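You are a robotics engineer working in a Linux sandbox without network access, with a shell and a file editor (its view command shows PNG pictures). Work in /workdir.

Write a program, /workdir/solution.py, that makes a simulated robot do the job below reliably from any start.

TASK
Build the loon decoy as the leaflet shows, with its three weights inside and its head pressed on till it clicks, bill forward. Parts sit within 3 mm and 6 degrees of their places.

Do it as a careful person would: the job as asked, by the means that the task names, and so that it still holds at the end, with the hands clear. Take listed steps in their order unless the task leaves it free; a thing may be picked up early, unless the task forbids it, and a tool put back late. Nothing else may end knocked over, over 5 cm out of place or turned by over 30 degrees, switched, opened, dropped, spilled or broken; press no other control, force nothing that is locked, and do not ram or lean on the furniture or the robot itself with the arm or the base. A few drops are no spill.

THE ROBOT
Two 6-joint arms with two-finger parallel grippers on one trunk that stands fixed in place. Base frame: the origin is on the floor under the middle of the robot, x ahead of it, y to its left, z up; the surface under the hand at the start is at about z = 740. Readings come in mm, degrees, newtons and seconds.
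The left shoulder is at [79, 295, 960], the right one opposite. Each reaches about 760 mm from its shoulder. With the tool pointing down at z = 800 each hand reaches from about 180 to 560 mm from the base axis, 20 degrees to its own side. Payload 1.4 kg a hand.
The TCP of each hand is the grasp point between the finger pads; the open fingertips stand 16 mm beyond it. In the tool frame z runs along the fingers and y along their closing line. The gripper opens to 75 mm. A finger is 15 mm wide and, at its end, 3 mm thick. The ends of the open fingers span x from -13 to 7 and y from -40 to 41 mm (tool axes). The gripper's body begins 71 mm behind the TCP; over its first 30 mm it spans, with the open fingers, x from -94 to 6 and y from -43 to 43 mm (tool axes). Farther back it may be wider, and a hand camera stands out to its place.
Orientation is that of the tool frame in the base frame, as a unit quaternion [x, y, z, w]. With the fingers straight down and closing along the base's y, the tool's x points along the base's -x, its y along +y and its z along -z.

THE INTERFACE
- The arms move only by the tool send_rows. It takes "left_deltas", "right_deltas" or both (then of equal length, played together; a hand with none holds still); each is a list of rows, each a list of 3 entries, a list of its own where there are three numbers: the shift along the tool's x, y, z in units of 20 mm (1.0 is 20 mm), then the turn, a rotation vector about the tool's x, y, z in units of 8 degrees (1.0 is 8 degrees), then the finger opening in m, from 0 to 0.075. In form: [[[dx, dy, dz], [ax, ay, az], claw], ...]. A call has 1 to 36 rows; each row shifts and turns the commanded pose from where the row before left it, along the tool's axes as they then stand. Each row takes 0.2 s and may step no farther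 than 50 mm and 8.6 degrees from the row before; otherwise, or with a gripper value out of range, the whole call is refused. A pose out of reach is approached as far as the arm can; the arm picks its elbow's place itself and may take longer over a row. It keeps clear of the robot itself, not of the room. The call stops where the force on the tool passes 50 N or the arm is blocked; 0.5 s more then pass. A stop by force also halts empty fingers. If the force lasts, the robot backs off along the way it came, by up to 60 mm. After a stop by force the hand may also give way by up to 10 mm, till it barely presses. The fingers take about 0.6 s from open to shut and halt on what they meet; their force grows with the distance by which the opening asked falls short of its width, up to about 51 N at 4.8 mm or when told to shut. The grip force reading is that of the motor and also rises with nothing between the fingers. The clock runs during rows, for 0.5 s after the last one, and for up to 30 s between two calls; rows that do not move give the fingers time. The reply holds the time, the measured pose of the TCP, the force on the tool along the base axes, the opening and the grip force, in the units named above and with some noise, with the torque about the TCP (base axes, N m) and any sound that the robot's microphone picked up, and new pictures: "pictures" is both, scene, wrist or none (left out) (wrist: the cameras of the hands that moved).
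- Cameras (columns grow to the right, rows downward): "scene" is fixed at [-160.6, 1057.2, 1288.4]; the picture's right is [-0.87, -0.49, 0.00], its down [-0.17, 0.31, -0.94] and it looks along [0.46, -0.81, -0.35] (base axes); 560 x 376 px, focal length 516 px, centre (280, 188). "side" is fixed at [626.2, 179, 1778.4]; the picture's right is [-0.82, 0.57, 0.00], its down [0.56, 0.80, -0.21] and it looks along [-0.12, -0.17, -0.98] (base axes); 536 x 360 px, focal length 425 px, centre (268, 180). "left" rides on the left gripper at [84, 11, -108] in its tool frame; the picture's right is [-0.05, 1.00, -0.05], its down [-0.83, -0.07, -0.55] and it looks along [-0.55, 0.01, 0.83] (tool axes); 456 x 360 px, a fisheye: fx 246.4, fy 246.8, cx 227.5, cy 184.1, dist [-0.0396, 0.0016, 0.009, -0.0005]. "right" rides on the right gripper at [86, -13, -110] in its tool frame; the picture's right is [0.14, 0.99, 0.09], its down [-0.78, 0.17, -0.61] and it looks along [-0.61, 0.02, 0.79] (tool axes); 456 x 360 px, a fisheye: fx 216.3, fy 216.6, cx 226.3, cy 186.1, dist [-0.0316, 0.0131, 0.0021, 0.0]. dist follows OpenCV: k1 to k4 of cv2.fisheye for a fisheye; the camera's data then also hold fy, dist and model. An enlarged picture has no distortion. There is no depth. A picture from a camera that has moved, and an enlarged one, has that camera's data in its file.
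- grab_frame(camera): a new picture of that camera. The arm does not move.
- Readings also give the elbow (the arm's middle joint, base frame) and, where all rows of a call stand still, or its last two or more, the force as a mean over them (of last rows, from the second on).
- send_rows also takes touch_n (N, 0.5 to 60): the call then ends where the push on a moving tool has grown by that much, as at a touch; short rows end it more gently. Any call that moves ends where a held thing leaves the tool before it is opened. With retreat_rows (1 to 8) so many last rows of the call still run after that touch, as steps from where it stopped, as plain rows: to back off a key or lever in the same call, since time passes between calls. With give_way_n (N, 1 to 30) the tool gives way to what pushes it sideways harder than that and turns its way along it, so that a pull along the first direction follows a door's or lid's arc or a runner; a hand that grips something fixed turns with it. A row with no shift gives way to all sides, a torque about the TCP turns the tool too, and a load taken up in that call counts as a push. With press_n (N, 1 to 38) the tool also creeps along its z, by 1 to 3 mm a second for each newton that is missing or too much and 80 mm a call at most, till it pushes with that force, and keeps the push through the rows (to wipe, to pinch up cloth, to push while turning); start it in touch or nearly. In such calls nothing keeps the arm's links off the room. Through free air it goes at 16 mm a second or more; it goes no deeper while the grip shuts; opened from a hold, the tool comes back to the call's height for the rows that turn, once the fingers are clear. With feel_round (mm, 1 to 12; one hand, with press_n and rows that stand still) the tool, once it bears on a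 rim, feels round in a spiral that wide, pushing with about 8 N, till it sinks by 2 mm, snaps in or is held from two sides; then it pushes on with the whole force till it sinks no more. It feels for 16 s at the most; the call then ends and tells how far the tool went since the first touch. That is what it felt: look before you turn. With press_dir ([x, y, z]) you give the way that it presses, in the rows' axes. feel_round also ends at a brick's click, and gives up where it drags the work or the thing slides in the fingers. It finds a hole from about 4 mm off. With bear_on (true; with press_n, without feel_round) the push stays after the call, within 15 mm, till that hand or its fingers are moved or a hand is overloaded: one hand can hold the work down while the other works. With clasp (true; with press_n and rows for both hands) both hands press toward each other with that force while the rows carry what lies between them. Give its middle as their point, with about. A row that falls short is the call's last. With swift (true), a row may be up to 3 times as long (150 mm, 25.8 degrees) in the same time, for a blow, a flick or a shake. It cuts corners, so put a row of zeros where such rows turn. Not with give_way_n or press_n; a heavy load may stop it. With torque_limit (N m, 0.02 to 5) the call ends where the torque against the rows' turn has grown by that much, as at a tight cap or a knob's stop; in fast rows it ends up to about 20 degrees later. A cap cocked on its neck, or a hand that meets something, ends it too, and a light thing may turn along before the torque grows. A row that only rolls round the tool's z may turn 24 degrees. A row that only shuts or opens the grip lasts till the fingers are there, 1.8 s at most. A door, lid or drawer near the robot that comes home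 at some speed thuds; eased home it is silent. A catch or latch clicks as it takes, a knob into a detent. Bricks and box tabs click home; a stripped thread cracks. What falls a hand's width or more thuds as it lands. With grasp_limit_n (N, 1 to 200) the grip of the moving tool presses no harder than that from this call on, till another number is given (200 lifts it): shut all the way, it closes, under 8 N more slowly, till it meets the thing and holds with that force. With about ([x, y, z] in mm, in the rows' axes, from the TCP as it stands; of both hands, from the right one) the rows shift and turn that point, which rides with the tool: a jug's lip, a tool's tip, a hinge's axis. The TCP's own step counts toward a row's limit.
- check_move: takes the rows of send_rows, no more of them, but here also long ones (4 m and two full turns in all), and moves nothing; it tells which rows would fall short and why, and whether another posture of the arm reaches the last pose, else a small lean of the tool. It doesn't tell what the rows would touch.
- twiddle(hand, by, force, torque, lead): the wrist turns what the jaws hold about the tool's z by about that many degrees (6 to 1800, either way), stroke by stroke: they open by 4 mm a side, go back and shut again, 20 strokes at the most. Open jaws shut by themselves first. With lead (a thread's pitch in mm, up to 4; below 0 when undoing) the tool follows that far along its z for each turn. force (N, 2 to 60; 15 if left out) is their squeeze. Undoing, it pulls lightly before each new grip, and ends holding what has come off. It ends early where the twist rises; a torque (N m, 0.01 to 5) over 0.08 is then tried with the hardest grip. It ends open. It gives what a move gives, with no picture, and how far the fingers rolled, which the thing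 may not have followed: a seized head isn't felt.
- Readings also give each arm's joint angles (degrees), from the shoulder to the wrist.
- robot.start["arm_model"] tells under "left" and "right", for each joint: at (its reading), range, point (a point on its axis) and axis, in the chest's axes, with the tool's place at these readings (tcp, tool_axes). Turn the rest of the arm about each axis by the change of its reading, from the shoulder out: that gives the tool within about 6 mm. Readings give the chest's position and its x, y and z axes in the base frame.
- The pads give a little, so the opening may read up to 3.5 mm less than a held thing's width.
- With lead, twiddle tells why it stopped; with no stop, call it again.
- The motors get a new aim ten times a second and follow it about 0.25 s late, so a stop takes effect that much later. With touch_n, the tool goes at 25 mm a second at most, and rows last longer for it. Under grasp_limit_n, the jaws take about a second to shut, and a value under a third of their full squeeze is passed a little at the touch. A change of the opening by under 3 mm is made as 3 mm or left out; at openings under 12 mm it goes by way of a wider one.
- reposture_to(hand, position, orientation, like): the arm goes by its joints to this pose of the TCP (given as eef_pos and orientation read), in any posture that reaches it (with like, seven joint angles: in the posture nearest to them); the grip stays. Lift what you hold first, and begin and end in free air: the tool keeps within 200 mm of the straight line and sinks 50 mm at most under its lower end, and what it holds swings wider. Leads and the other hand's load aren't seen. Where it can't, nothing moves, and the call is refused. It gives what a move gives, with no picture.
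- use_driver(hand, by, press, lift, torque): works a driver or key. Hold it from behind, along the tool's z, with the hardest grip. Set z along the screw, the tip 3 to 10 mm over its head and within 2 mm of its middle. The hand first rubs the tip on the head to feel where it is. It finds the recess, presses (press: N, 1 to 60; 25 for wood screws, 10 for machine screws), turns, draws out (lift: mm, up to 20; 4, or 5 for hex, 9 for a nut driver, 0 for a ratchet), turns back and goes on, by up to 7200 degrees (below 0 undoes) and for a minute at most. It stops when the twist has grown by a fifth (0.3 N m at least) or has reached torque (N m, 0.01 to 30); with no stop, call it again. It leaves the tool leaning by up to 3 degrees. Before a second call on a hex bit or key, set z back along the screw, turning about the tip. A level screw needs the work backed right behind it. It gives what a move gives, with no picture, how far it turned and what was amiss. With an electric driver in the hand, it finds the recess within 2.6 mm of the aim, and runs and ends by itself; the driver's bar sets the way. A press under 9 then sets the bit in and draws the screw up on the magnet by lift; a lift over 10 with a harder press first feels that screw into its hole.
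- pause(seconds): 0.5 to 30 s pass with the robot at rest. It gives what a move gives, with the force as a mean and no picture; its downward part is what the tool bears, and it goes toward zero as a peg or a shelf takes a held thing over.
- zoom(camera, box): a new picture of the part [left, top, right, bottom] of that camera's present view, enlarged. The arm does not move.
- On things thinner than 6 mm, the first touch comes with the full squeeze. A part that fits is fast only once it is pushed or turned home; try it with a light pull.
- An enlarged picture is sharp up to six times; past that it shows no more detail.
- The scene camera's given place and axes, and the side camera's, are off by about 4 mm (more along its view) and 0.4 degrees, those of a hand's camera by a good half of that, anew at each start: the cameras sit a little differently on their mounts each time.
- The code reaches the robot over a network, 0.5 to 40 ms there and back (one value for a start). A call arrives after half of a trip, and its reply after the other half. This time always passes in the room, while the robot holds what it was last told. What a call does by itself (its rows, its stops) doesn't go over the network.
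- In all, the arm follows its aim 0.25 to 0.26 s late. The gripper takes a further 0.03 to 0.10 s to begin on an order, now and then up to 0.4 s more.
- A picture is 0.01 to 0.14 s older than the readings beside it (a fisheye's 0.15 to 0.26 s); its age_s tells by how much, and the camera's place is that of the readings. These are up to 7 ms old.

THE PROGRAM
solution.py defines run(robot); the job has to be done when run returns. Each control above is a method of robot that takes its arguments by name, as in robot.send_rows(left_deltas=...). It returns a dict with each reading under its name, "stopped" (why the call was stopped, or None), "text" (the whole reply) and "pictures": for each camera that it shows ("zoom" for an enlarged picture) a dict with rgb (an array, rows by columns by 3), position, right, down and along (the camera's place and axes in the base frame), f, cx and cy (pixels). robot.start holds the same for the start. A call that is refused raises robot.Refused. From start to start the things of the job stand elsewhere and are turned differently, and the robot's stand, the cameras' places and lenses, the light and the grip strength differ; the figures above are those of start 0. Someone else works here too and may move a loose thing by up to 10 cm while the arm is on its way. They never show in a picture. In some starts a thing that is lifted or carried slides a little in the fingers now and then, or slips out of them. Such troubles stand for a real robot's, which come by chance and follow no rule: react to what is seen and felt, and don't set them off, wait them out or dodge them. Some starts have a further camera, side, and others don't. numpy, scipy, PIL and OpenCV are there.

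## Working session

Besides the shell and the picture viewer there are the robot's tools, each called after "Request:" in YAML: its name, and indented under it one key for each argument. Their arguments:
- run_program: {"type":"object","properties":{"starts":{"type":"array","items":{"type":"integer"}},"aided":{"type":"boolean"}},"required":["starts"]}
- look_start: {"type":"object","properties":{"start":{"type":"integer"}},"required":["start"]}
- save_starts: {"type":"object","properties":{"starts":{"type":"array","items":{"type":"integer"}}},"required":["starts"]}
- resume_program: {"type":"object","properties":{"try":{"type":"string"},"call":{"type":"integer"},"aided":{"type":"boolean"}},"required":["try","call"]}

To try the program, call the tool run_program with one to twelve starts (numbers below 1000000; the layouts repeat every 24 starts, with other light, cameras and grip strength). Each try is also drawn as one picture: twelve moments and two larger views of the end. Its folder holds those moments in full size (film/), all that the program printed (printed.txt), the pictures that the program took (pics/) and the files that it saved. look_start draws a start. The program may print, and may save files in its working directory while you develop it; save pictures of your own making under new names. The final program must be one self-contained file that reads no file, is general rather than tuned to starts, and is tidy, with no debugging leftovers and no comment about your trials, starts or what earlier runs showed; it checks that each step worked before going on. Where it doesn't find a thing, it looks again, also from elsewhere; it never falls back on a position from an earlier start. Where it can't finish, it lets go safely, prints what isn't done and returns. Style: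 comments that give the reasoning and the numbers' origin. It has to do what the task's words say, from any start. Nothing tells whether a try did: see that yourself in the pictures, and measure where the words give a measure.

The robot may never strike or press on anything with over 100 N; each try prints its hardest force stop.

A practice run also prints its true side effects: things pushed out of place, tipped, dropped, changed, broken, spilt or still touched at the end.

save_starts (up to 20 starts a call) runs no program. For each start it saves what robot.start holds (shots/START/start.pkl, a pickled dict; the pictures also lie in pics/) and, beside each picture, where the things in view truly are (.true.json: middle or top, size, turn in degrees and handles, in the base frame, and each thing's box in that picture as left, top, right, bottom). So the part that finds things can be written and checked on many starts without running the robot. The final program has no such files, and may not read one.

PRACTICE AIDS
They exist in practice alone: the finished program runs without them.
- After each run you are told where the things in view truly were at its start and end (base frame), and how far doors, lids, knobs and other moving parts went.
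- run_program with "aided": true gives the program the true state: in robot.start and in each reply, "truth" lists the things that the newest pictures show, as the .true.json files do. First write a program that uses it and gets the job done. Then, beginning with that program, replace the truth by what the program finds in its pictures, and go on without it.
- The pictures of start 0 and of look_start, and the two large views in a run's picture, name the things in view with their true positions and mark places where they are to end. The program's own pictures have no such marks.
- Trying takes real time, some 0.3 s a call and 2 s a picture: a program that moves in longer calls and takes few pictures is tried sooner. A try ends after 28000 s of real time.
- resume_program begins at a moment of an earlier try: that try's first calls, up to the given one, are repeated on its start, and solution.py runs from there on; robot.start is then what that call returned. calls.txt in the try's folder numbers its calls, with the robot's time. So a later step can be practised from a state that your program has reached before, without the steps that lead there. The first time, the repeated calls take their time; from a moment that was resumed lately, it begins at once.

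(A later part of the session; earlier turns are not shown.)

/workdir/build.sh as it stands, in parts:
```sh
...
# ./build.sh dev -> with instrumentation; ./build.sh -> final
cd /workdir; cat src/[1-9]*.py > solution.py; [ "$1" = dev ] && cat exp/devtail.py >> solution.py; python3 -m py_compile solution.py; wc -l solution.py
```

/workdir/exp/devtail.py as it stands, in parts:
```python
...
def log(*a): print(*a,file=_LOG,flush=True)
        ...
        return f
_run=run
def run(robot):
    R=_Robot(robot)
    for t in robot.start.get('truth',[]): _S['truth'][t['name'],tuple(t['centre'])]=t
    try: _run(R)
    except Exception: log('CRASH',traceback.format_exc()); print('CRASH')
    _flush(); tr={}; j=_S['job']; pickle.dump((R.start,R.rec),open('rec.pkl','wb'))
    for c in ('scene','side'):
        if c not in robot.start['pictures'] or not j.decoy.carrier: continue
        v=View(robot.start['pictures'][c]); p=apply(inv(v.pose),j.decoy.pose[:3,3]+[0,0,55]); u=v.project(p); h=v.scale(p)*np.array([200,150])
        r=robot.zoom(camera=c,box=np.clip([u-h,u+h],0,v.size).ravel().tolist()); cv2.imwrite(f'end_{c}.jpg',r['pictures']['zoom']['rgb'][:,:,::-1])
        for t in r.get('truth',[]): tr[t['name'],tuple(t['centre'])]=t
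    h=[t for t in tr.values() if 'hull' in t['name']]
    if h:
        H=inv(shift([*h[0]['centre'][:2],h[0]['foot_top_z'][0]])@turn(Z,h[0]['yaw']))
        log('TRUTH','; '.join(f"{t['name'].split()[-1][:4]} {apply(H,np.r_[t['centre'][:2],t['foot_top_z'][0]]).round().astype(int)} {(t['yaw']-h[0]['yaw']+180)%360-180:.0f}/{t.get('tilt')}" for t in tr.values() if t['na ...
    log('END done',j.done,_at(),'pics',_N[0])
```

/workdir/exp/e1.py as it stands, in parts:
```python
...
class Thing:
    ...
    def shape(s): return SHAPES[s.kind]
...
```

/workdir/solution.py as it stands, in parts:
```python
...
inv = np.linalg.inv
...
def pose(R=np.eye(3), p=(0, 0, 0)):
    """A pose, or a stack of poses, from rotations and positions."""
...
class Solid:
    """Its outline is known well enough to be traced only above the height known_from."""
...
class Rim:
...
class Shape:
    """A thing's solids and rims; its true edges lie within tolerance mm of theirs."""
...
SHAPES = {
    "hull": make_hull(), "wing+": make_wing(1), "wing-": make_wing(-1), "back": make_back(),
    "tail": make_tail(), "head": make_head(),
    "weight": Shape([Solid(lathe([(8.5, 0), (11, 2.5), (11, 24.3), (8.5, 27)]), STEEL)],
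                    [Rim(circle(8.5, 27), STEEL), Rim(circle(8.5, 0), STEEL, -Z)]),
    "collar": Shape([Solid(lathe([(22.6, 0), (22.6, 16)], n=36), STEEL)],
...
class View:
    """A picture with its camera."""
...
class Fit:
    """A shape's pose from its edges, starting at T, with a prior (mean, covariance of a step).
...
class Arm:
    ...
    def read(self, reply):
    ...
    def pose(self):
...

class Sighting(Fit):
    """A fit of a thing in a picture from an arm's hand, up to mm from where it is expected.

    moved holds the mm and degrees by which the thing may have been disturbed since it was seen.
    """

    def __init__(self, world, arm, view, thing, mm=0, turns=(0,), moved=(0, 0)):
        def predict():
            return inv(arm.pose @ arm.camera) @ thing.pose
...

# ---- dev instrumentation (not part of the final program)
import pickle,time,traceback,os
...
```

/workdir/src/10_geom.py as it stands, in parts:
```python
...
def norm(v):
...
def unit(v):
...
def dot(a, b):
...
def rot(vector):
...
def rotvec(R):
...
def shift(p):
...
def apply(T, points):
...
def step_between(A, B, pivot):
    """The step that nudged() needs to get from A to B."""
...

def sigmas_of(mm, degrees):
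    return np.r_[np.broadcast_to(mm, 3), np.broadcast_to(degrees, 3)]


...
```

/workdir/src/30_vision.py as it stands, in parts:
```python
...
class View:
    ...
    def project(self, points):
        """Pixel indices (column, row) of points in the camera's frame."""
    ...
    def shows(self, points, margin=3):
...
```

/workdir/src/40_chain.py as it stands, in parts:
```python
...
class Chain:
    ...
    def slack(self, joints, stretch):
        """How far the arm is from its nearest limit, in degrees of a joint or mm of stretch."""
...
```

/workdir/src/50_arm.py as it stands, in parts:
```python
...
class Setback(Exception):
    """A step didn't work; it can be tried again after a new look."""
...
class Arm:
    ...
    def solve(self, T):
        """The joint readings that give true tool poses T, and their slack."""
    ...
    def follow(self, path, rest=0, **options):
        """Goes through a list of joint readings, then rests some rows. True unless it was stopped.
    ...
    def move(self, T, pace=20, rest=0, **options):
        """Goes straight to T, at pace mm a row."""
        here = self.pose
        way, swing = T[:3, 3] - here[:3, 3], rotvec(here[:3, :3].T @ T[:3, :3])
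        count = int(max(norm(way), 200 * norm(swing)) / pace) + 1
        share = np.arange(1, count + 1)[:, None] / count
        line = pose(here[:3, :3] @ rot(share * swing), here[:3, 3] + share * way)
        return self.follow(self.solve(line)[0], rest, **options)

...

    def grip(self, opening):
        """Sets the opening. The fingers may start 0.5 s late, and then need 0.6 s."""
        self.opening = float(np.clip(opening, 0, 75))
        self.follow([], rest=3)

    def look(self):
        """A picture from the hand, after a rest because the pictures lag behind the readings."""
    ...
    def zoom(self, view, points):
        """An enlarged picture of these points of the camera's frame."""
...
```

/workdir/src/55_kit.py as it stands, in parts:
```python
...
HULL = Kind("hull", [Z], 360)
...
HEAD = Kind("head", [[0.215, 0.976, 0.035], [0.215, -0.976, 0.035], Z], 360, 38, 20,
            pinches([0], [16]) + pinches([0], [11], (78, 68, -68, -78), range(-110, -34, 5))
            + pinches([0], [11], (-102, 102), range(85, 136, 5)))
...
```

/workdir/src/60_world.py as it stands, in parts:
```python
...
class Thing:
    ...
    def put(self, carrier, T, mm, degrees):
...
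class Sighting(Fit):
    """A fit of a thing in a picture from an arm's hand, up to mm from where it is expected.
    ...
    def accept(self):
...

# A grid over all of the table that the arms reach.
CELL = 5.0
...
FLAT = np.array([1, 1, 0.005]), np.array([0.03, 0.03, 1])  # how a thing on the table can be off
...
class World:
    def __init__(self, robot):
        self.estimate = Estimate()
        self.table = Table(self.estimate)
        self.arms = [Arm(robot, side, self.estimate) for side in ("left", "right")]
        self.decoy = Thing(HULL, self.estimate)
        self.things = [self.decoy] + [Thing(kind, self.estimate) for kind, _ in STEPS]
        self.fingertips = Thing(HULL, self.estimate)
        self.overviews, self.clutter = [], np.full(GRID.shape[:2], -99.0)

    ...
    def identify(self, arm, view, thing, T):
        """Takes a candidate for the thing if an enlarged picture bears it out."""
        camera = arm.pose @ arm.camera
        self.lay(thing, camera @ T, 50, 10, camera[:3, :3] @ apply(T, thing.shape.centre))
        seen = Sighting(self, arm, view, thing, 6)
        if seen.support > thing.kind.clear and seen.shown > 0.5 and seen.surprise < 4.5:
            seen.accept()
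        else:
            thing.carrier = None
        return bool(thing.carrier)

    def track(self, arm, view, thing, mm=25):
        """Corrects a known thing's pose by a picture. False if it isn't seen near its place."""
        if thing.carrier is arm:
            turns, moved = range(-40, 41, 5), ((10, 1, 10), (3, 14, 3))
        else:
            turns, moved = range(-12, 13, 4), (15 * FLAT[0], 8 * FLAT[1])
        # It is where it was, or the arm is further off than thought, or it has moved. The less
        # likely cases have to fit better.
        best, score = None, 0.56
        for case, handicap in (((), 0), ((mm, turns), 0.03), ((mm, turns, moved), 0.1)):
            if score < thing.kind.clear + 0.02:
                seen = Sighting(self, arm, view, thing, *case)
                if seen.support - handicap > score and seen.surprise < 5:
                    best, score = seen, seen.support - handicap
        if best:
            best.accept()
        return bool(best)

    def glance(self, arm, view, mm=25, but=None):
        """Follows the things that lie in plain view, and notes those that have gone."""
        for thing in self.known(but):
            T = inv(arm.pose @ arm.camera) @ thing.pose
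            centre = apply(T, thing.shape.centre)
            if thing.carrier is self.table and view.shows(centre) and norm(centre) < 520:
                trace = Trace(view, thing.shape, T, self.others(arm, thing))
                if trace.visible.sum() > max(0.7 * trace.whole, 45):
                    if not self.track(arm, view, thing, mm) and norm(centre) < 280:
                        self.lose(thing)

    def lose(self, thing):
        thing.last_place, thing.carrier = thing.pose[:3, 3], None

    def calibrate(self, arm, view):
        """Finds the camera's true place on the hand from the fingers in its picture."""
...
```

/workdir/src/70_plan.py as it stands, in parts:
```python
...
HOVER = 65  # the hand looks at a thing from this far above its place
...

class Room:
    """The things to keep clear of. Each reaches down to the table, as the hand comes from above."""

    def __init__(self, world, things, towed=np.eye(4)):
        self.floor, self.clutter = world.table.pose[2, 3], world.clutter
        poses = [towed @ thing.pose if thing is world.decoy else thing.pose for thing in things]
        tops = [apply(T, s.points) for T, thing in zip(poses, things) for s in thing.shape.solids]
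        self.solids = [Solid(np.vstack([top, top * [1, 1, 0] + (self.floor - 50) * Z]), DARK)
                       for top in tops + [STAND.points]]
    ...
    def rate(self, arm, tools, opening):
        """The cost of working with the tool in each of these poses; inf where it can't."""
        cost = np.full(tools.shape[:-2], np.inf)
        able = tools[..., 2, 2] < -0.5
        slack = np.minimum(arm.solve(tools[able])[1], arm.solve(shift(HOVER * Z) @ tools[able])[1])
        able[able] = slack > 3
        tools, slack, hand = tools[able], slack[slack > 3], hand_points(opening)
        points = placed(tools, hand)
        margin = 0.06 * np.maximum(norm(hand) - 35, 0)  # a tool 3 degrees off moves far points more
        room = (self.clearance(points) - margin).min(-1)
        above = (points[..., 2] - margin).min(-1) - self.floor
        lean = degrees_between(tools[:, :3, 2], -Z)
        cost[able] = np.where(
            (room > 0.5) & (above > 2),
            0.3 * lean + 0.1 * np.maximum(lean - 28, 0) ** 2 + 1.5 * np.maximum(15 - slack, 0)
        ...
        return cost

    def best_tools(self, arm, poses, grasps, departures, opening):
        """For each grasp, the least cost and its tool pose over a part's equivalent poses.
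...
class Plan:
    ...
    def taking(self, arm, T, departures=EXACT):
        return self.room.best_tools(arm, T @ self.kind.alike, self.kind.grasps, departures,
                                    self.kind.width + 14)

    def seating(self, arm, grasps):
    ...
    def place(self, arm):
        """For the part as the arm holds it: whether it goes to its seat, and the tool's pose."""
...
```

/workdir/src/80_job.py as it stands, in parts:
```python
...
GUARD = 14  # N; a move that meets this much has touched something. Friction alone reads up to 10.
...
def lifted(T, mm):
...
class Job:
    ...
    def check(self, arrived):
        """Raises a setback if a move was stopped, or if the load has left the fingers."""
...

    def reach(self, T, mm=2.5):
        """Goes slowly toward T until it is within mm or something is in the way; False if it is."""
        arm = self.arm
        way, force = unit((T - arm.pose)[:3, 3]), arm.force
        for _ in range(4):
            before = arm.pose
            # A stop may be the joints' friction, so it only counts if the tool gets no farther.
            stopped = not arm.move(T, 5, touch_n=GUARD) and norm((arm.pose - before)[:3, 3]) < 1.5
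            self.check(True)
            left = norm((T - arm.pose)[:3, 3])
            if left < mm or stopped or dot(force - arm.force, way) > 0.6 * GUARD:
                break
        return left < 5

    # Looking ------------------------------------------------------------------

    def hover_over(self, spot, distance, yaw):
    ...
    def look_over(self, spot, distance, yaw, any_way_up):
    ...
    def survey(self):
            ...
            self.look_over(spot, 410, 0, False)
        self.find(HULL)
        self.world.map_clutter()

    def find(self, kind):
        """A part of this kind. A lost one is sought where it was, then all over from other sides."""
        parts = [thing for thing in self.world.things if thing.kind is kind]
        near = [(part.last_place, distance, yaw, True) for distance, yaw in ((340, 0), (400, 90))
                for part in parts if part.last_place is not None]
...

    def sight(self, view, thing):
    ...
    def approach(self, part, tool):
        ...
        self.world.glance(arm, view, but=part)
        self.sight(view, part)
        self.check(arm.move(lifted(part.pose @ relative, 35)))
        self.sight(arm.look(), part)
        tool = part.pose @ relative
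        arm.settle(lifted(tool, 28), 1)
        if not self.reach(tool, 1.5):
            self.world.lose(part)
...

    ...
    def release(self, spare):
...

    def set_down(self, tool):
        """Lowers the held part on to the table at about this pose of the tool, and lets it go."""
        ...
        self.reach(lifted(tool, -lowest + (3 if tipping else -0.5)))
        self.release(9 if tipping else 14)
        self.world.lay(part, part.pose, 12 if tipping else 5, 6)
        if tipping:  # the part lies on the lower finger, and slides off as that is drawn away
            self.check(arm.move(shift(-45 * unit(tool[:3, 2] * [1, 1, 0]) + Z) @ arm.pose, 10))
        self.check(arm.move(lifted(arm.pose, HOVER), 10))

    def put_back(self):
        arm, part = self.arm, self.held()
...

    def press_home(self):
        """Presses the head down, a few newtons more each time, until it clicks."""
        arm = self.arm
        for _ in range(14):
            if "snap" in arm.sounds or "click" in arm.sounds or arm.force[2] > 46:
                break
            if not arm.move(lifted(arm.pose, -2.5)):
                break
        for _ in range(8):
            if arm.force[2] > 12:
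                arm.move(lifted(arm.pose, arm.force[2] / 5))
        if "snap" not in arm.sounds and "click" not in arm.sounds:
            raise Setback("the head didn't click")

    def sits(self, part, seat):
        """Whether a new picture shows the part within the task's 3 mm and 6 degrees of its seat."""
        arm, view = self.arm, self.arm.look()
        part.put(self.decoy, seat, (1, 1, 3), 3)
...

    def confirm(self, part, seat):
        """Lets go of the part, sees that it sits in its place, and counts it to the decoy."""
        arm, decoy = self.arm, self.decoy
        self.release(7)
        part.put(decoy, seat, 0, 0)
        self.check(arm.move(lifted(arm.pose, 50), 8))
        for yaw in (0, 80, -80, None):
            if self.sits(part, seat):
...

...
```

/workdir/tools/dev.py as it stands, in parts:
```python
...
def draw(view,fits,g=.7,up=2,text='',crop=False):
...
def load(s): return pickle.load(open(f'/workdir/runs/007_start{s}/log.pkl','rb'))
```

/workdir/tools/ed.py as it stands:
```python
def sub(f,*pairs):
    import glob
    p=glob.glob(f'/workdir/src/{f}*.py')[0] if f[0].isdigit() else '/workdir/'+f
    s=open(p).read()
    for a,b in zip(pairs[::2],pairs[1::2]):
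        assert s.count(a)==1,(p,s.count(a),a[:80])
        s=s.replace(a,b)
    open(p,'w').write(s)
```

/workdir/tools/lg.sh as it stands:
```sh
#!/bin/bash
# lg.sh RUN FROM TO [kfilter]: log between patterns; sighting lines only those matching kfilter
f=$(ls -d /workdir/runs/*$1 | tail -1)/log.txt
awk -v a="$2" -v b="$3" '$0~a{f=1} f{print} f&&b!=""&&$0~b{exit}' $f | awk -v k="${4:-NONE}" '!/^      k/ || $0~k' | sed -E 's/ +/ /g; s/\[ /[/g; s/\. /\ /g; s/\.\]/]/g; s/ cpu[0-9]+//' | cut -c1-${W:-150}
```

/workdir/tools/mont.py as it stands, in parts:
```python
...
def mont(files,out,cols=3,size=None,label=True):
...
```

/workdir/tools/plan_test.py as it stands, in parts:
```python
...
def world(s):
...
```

```bash
cd /workdir && tools/lg.sh 017_start4 "ADVANCE tail" "width" ; tools/lg.sh 017_start2 "ADVANCE tail" "width"; cat > tools/calls.py <<'E'
import sys,pickle,glob,numpy as np
st,rec=pickle.load(open(sorted(glob.glob('/workdir/runs/*'+sys.argv[1]))[-1]+'/rec.pkl','rb')); s=sys.argv[2]
for i in range(int(sys.argv[3]),int(sys.argv[4])):
    n,r,t=rec[i]; print(i+1,r['time_s'],r[s+'_eef_pos'],r[s+'_wrist_force'],r[s+'_grip_width'],'PIC'*bool(r['pictures']),(r['stopped'] or '')[:40])
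E
python3 tools/calls.py 017_start4 right 290 297; python3 tools/mont.py v/a.png 2 700x552 runs/017_start1/k050.jpg runs/017_start4/k108.jpg
```

```text
ADVANCE tail [c283]
 pick right [623 -131 737] yaw -106 tilt 0 | tool [623 -133 760] yaw -106 tilt 25 roll 0 pad [-2 0 13] slack 3 [c283]
 reach False [3 0.1 4.4] F [-4.7, -0.5, 0.7]
 LOSE tail
 SETBACK the fingers met something on their way to the tail [c296]
ADVANCE tail [c297]
 look_over [623.2 -130.6 737.6] 340 0 True [c297]
 FOUND tail [623 -131 737] yaw -106 tilt 0
 pick right [623 -131 737] yaw -106 tilt 0 | tool [623 -134 763] yaw -106 tilt 25 roll 0 pad [-2 0 16] slack 3 [c302]
 reach True [-0 0.5 -0.4] F [-4.7, -0.7, 0.5]
 width 38.4
ADVANCE tail [c276]
 shove left [624 -10 733] yaw -114 tilt 0 -> [608 12 733] yaw -44 tilt 0 | tool [665 -12 754] yaw 75 tilt 36 [-52.1 43.7 0 ] [c276]
 reach True [0.3 -0.3 -0.9] F [5.4, -1.8, -2.1]
 reach True [1.3 -0.4 2 ] F [4.3, -3.2, -0.1]
ADVANCE tail [c292]
 pick left [608 12 733] yaw -44 tilt 0 | tool [588 31 754] yaw -44 tilt 35 roll 0 pad [-22 0 13] slack 46 [c292]
 LOSE tail
 SETBACK the tail isn't where it was [c295]
ADVANCE tail [c296]
 look_over [607.9 12 732.8] 340 0 True [c296]
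 FOUND tail [585 8 733] yaw -91 tilt 1
 pick left [585 8 733] yaw -91 tilt 1 | tool [584 23 756] yaw 87 tilt 16 roll -7 pad [-12 0 10] slack 7 [c301]
 reach True [0.3 -0.7 0.4] F [4.5, -1.8, -0.9]
 width 38.7
291 417.4 [621.5, -128.5, 780.8] [3.6, 0.9, -0.9] 49.8  
292 418.2 [622.6, -128.7, 782.9] [5.2, 0.1, -1.6] 49.8  
293 419.9 [624.9, -129.7, 760.0] [0.9, 0.2, 0.4] 49.8  
294 420.9 [621.8, -129.2, 752.6] [5.4, 0.1, -1.1] 49.8  
295 421.6 [620.4, -128.5, 753.1] [4.6, 0.5, -2.5] 49.8  
296 422.3 [625.4, -128.4, 759.9] [-4.7, -0.5, 0.7] 49.8  
297 425.0 [622.9, -127.9, 861.7] [-1.6, -1.1, -0.2] 49.8  
```

View /workdir/v/a.png

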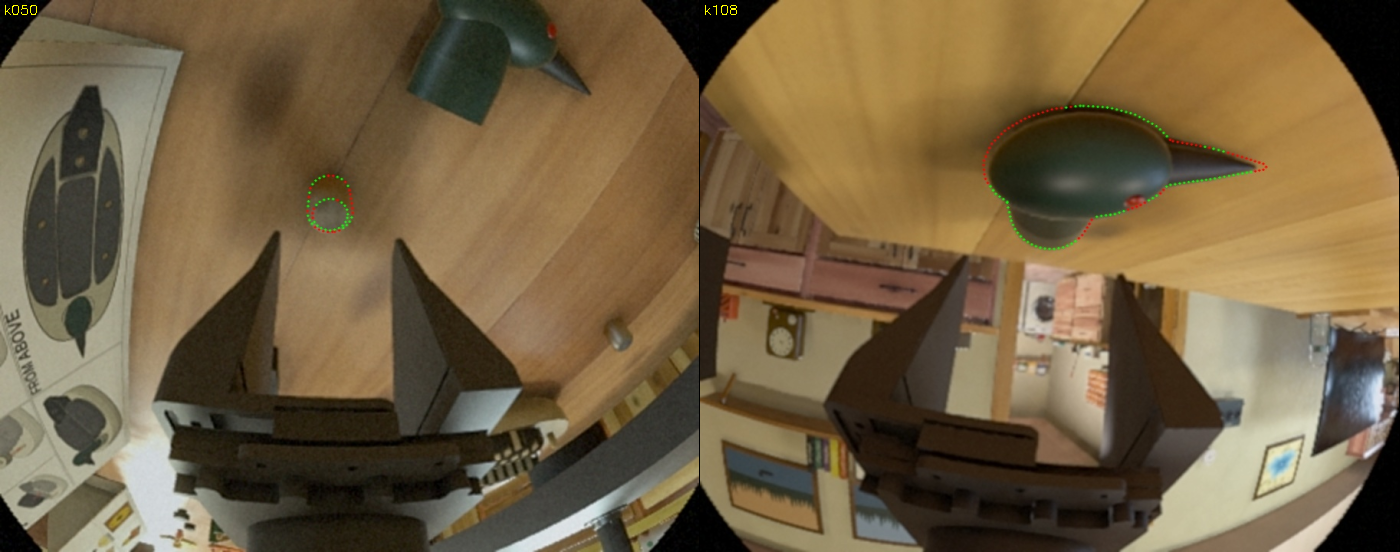

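```bash
cd /workdir && cat > tools/replay.py <<'E'
# replay.py RUNDIR... : re-executes the run's own solution.py on its recorded replies; saves accepted sightings to RUNDIR/seen.pkl
import sys,os,pickle,numpy as np
for d in map(os.path.abspath,list(map(os.path.abspath,sys.argv[1:]))):
    src=open(d+'/solution.py').read().split('# ---- dev instr')[0]; G={}; exec(src,G)
    st,rec=pickle.load(open(d+'/rec.pkl','rb')); it=iter(rec); out=[]
    class R:
        start=st; Refused=StopIteration
        def __getattr__(s,n):
            def f(**k):
                m,r,t=next(it); assert m==n; return r
            return f
    S=G['Sighting']; init=S.__init__; acc=S.accept
    def pl(s): return ([(x.points,x.tone,x.known_from) for x in s.solids],[(x.points,x.tone,x.normal) for x in s.rims])
    def i2(s,w,arm,view,thing,*a,**k):
        init(s,w,arm,view,thing,*a,**k)
        s.rec=dict(name='tips' if thing is w.fingertips else thing.kind.name,pic=view.picture,pose=s.pose,prior=s.prior,sup=s.support,shown=s.shown,held=thing.carrier is arm,on=type(thing.carrier).__name__,shape=pl(thing.shape),
          others=[(pl(o),T) for o,T in w.others(arm,thing)],mean=np.linalg.inv(arm.pose@arm.camera)@thing.pose)
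    def a2(s): out.append(s.rec); acc(s)
    S.__init__=i2; S.accept=a2; G['print']=lambda *a:0
    try: G['run'](R())
    except Exception as e: print('diverged',repr(e))
    pickle.dump(out,open(d+'/seen.pkl','wb')); print(d,len(out))
E
export OMP_NUM_THREADS=1; (python3 tools/replay.py runs/017_start{20,1} & python3 tools/replay.py runs/017_start{2,4}; wait)
cat > /tmp/h.py <<'E'
exec(open('/workdir/tools/dev.py').read())
def sh(p): return Shape([Solid(*a) for a in p[0]],[Rim(*a) for a in p[1]])
A=[r for f in glob.glob('runs/017*/seen.pkl') for r in pickle.load(open(f,'rb'))]
for n in sorted({r['name'] for r in A}):
    print(n,*[f"{on}:{np.percentile([r['sup'] for r in A if r['name']==n and r['on']==on] or [0],[0,10,50])}" for on in ('Table','Arm','Thing')])
H=sorted([r for r in A if r['name']=='head'],key=lambda r:r['sup']); ims=[]
for r in H[:24:2]:
    v=View(r['pic']); f=Fit(v,SHAPES['head'],r['pose'],(r['mean'],r['prior']),[(sh(o),T) for o,T in r['others']],(2,)); ims.append(draw(v,[f],crop=True,text=f"{f.support:.2f}"))
mont(ims,'v/a.png',4,(350,280)); print(len(H))
E
python3 /tmp/h.py
```

```text
/workdir/runs/017_start20 197
/workdir/runs/017_start1 170
/workdir/runs/017_start2 198
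/workdir/runs/017_start4 198
back Table:[0.76 0.87 0.93] Arm:[0.72 0.73 0.87] Thing:[0.69 0.72 0.81]
collar Table:[0.83 0.86 0.94] Arm:[0.63 0.69 0.78] Thing:[0.67 0.73 0.87]
head Table:[0.65 0.77 0.9 ] Arm:[0.79 0.88 0.95] Thing:[0.88 0.89 0.92]
hull Table:[0.59 0.72 0.82] Arm:[0. 0. 0.] Thing:[0. 0. 0.]
tail Table:[0.75 0.79 0.92] Arm:[0.68 0.72 0.85] Thing:[0.7  0.73 0.8 ]
tips Table:[0. 0. 0.] Arm:[0.76 0.81 0.94] Thing:[0. 0. 0.]
weight Table:[0.6  0.72 0.82] Arm:[0.68 0.81 0.9 ] Thing:[0.62 0.65 0.75]
wing+ Table:[0.71 0.76 0.91] Arm:[0.69 0.76 0.9 ] Thing:[0.76 0.78 0.85]
wing- Table:[0.57 0.74 0.86] Arm:[0.76 0.8  0.86] Thing:[0.78 0.81 0.88]
100
```

View /workdir/v/a.png

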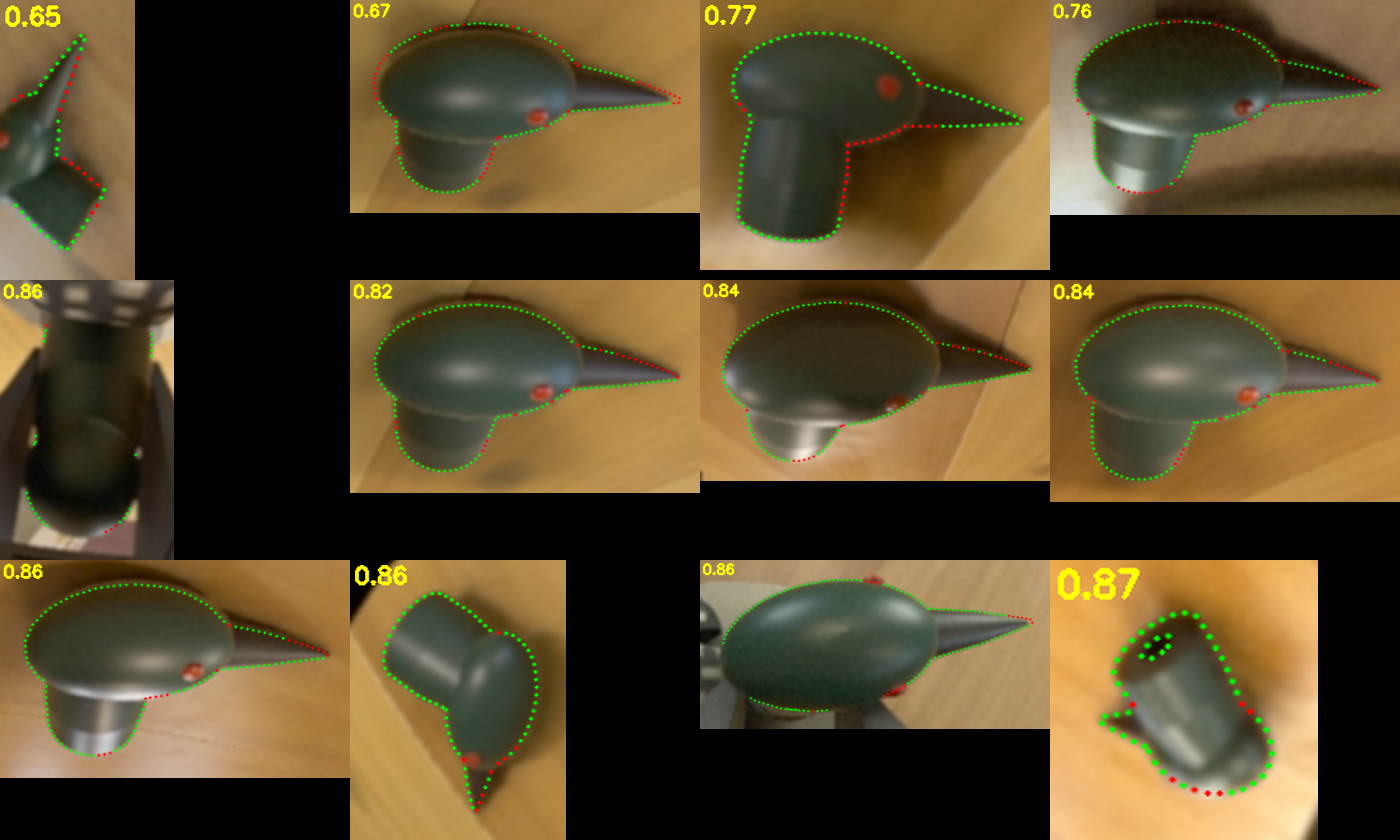

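```bash
cd /workdir && python3 - <<'E'
exec(open('tools/ed.py').read())
sub('10','''def sigmas_of''','''def between(A, B, share):
    """The pose, or poses, at this share of the straight way from A to B."""
    way, swing = (B - A)[:3, 3], rotvec(A[:3, :3].T @ B[:3, :3])
    return pose(A[:3, :3] @ rot(np.multiply.outer(share, swing)),
                A[:3, 3] + np.multiply.outer(share, way))


def sigmas_of''')
s=open('src/50_arm.py').read()
a=s.index('        here = self.pose\n'); b=s.index('    def grip(')
s=s[:a]+'''        step = step_between(self.pose, T, np.zeros(3))
        count = int(max(norm(step[:3]), 200 * norm(step[3:])) / pace) + 1
        line = between(self.pose, T, np.arange(1, count + 1) / count)
        return self.follow(self.solve(line)[0], rest, **options)

    def settle(self, T, mm=0.7):
        """Closes in on T. The joints stick and then jump, so corrections are made only in part."""
        for share in (1, 0.7, 0.7, 0.6, 0.6, 0.5, 0.5):
            if norm((T - self.pose)[:3, 3]) < mm:
                break
            if not self.move(between(self.pose, T, share)):
                raise Setback("the arm was stopped: " + self.reply["stopped"])

'''+s[b:]
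open('src/50_arm.py','w').write(s)
s=open('src/60_world.py').read()
a=s.index('    def track('); b=s.index('    def glance')
s=s[:a]+'''    def match(self, arm, view, thing, mm):
        """The best sighting of a known thing near its place, with a score."""
        if thing.carrier is arm:
            turns, moved = range(-40, 41, 5), ((10, 1, 10), (3, 14, 3))
        else:
            turns, moved = range(-24, 25, 4), (15 * FLAT[0], 12 * FLAT[1])
        # It is where it was, or the arm is further off than thought, or it has moved. The less
        # likely cases have to fit better.
        best, score = None, 0
        for case, handicap in (((), 0), ((mm, turns), 0.03), ((mm, turns, moved), 0.1)):
            if score < CLEAR:
                seen = Sighting(self, arm, view, thing, *case)
                if seen.support - handicap > score and seen.surprise < 5:
                    best, score = seen, seen.support - handicap
        return best, score

    def track(self, arm, view, thing, mm=25, closely=True):
        """Corrects a known thing's pose by a picture. False if it isn't seen near its place."""
        best, score = self.match(arm, view, thing, mm)
        points = apply(inv(arm.pose @ arm.camera) @ thing.pose, thing.shape.points)
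        small = view.shows(points).all() and np.ptp(view.project(points), axis=0).max() < 170
        if closely and small and score < CLEAR:
            best, score = max((best, score), self.match(arm, arm.zoom(view, points), thing, 8),
                              key=lambda pair: pair[1])
        if score > FAINT:
            best.accept()
        return score > FAINT

'''+s[b:]
s=s.replace('''                    if not self.track(arm, view, thing, mm) and norm(centre) < 280:
''','''                    near = norm(centre) < 280
                    if not self.track(arm, view, thing, mm, near) and near:
''').replace("thing.kind.clear and","CLEAR - 0.12 * (thing is self.decoy) and").replace('''# A grid over''','''# The share of a thing's edges that shows when it is clearly or only faintly there.
CLEAR, FAINT = 0.78, 0.53

# A grid over''').replace('''        thing.last_place, thing.carrier = thing.pose[:3, 3], None
''','''        thing.last_place, thing.carrier = thing.pose[:3, 3], None
        self.missed.append(thing)
''').replace("        self.overviews, self.clutter = [], np","        self.overviews, self.missed = [], []\n        self.clutter = np")
open('src/60_world.py','w').write(s)
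import re
s=open('src/55_kit.py').read(); s=re.sub(r'        self.clear = .*\n','',s); open('src/55_kit.py','w').write(s)
sub('70','''        return self.room.best_tools(arm, T @ self.kind.alike, self.kind.grasps, departures,
                                    self.kind.width + 14)
''','''        cost, tools = self.room.best_tools(arm, T @ self.kind.alike, self.kind.grasps, departures,
                                           self.kind.width + 14)
        return np.where(under_chin(self.kind, T, tools), np.inf, cost), tools
''','''class Room:''','''def under_chin(kind, T, tools):
    """Whether a finger would be under the chin of a standing head, with no way in from above."""
    return (kind is HEAD and T[2, 2] > 0.8) & (np.abs(tools[..., :3, 1] @ T[:3, 0]) > 0.5)


class Room:''',"slack > 3\n        tools, slack, hand = tools[able], slack[slack > 3]","slack > 5\n        tools, slack, hand = tools[able], slack[slack > 5]")
s=open('src/80_job.py').read()
a=s.index('    def reach('); b=s.index('    # Looking')
s=s[:a]+'''    def reach(self, T, mm=2.5):
        """Goes slowly toward T until it is within mm. False if something is in the way."""
        arm = self.arm
        way, force = unit((T - arm.pose)[:3, 3]), arm.force
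        for share in (1, 0.7, 0.7, 0.6, 0.6):
            before = arm.pose
            arrived = arm.move(between(before, T, share), 5, touch_n=GUARD)
            self.check(True)
            # A stop may be the joints' friction, so it only counts if the tool gets no farther.
            stopped = not arrived and norm((arm.pose - before)[:3, 3]) < 1.5
            left = (T - arm.pose)[:3, 3]
            if norm(left) < mm or stopped or dot(force - arm.force, way) > 0.6 * GUARD:
                break
        return dot(left, way) < 5

'''+s[b:]
a=s.index('    def press_home('); b=s.index('    def sits(')
s=s[:a]+'''    def press_home(self):
        """Presses the head down until it clicks. The soft arm adds about 1 N for each mm asked."""
        arm, start, asked = self.arm, self.arm.pose, 0

        def clicked():
            return "snap" in arm.sounds or "click" in arm.sounds

        while not clicked() and arm.force[2] < 44 and asked < 80 and not arm.reply["stopped"]:
            upright = between(arm.pose, lifted(start, (arm.pose - start)[2, 3]), 0.3)
            arm.move(lifted(upright, -4))
            asked += 4
        if not arm.reply["stopped"]:
            arm.move(lifted(arm.pose, max(asked - (start - arm.pose)[2, 3], 0)), 5)
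        if not clicked():
            raise Setback("the head didn't click")

'''+s[b:]
s=s.replace('''        while not clicked() and arm.force[2] < 44 and asked < 80 and not arm.reply["stopped"]:
            upright = between(arm.pose, lifted(start, (arm.pose - start)[2, 3]), 0.3)
            arm.move(lifted(upright, -4))
            asked += 4
        if not arm.reply["stopped"]:
''','''        while not clicked() and arm.force[2] < 44 and asked < 80:
            upright = between(arm.pose, lifted(start, (arm.pose - start)[2, 3]), 0.3)
            if not arm.move(lifted(upright, -4)):
                break
            asked += 4
        else:
''')
open('src/80_job.py','w').write(s)
sub('80','''        self.sight(view, part)
        self.check(arm.move(lifted(part.pose @ relative, 35)))
        self.sight(arm.look(), part)
        tool = part.pose @ relative
        arm.settle(lifted(tool, 28), 1)
''','''        for height in (35, 28):
            self.sight(view or arm.look(), part)
            step = step_between(tool, part.pose @ relative, np.zeros(3))
            if norm(step[:3]) > 12 or norm(step[3:]) > np.radians(10):
                raise Setback(f"the {part.kind.name} lies otherwise than planned for")
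            view, tool = None, part.pose @ relative
            arm.settle(lifted(tool, height), 3 if height > 30 else 1)
''','''    def set_down(self''','''    def withdraw(self, part):
        """Takes the open fingers away from a part without catching on it."""
        arm = self.arm
        if under_chin(part.kind, part.pose, arm.pose):
            self.check(arm.move(shift(-40 * unit(arm.pose[:3, 2] * [1, 1, 0.3])) @ arm.pose, 8))
        self.check(arm.move(lifted(arm.pose, 55), 9))

    def set_down(self''','''arm.pose, 10))
        self.check(arm.move(lifted(arm.pose, HOVER), 10))

    def put_back''','''arm.pose, 10))
        self.withdraw(part)

    def put_back''','''        self.release(7)
        part.put(decoy, seat, 0, 0)
        self.check(arm.move(lifted(arm.pose, 50), 8))
''','''        self.release(20 if part.kind is HEAD else 8)
        part.put(decoy, seat, 0, 0)
        self.withdraw(part)
''',"        arm, decoy = self.arm, self.decoy\n        self.release","        decoy = self.decoy\n        self.release",
"self.release(9 if tipping else 14)","self.release(9 if tipping else 24 if part.kind is HEAD else 14)",
'''        self.find(HULL)
        part = self.find(kind)
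''','''        while self.world.missed:
            thing = self.world.missed.pop()
            if not thing.carrier:
                self.look_over(thing.last_place, 340, 0, True)
        self.find(HULL)
        part = self.find(kind)
''',"for distance, yaw in ((340, 0), (400, 90))","for distance, yaw in ((400, 90), (330, -90))")
sub('exp/devtail.py',"_run=run\n","_run=run; _print=print\ndef print(*a): log('PRINT',*a) if 'again' not in a[0] else 0\n","print('CRASH')","_print('CRASH')",
"    log('END done'","""        goal={'wing':[(15.6,38.7,40),(15.6,-38.7,40)],'weight':[(-36,0,28),(2,0,28),(40,0,28)],'back':[(2,0,40)],'tail':[(112.3,0,40)],'collar':[(-95,0,40)],'head':[(-127,0,56)]}; bad=[]; worst=0; n=0
        for t in tr.values():
            k=t['name'].split()[-1]
            if k in goal:
                e=norm(apply(H,np.r_[t['centre'][:2],t['foot_top_z'][0]])-np.array(goal[k])).min(); P={'weight':1e-3,'collar':1e-3,'back':180}.get(k,360); a=abs((t['yaw']-h[0]['yaw']+P/2)%P-P/2); tl=t.get('tilt') or 0; n+=1; worst=max(worst,e)
                if e>2.8 or a>5 or (min(tl,180-tl) if P<1 else tl)>5: bad.append(k)
        snap=any('snap' in r['text'] for _,r,_ in R.rec); v=f"JUDGE {'OK' if not bad and snap else 'FAIL'} {bad} n{n} worst {worst:.1f} snap {snap} done {j.done}"; log(v); _print(v)
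    log('END done'""")
E
./build.sh dev
```

```text
1830 solution.py
```

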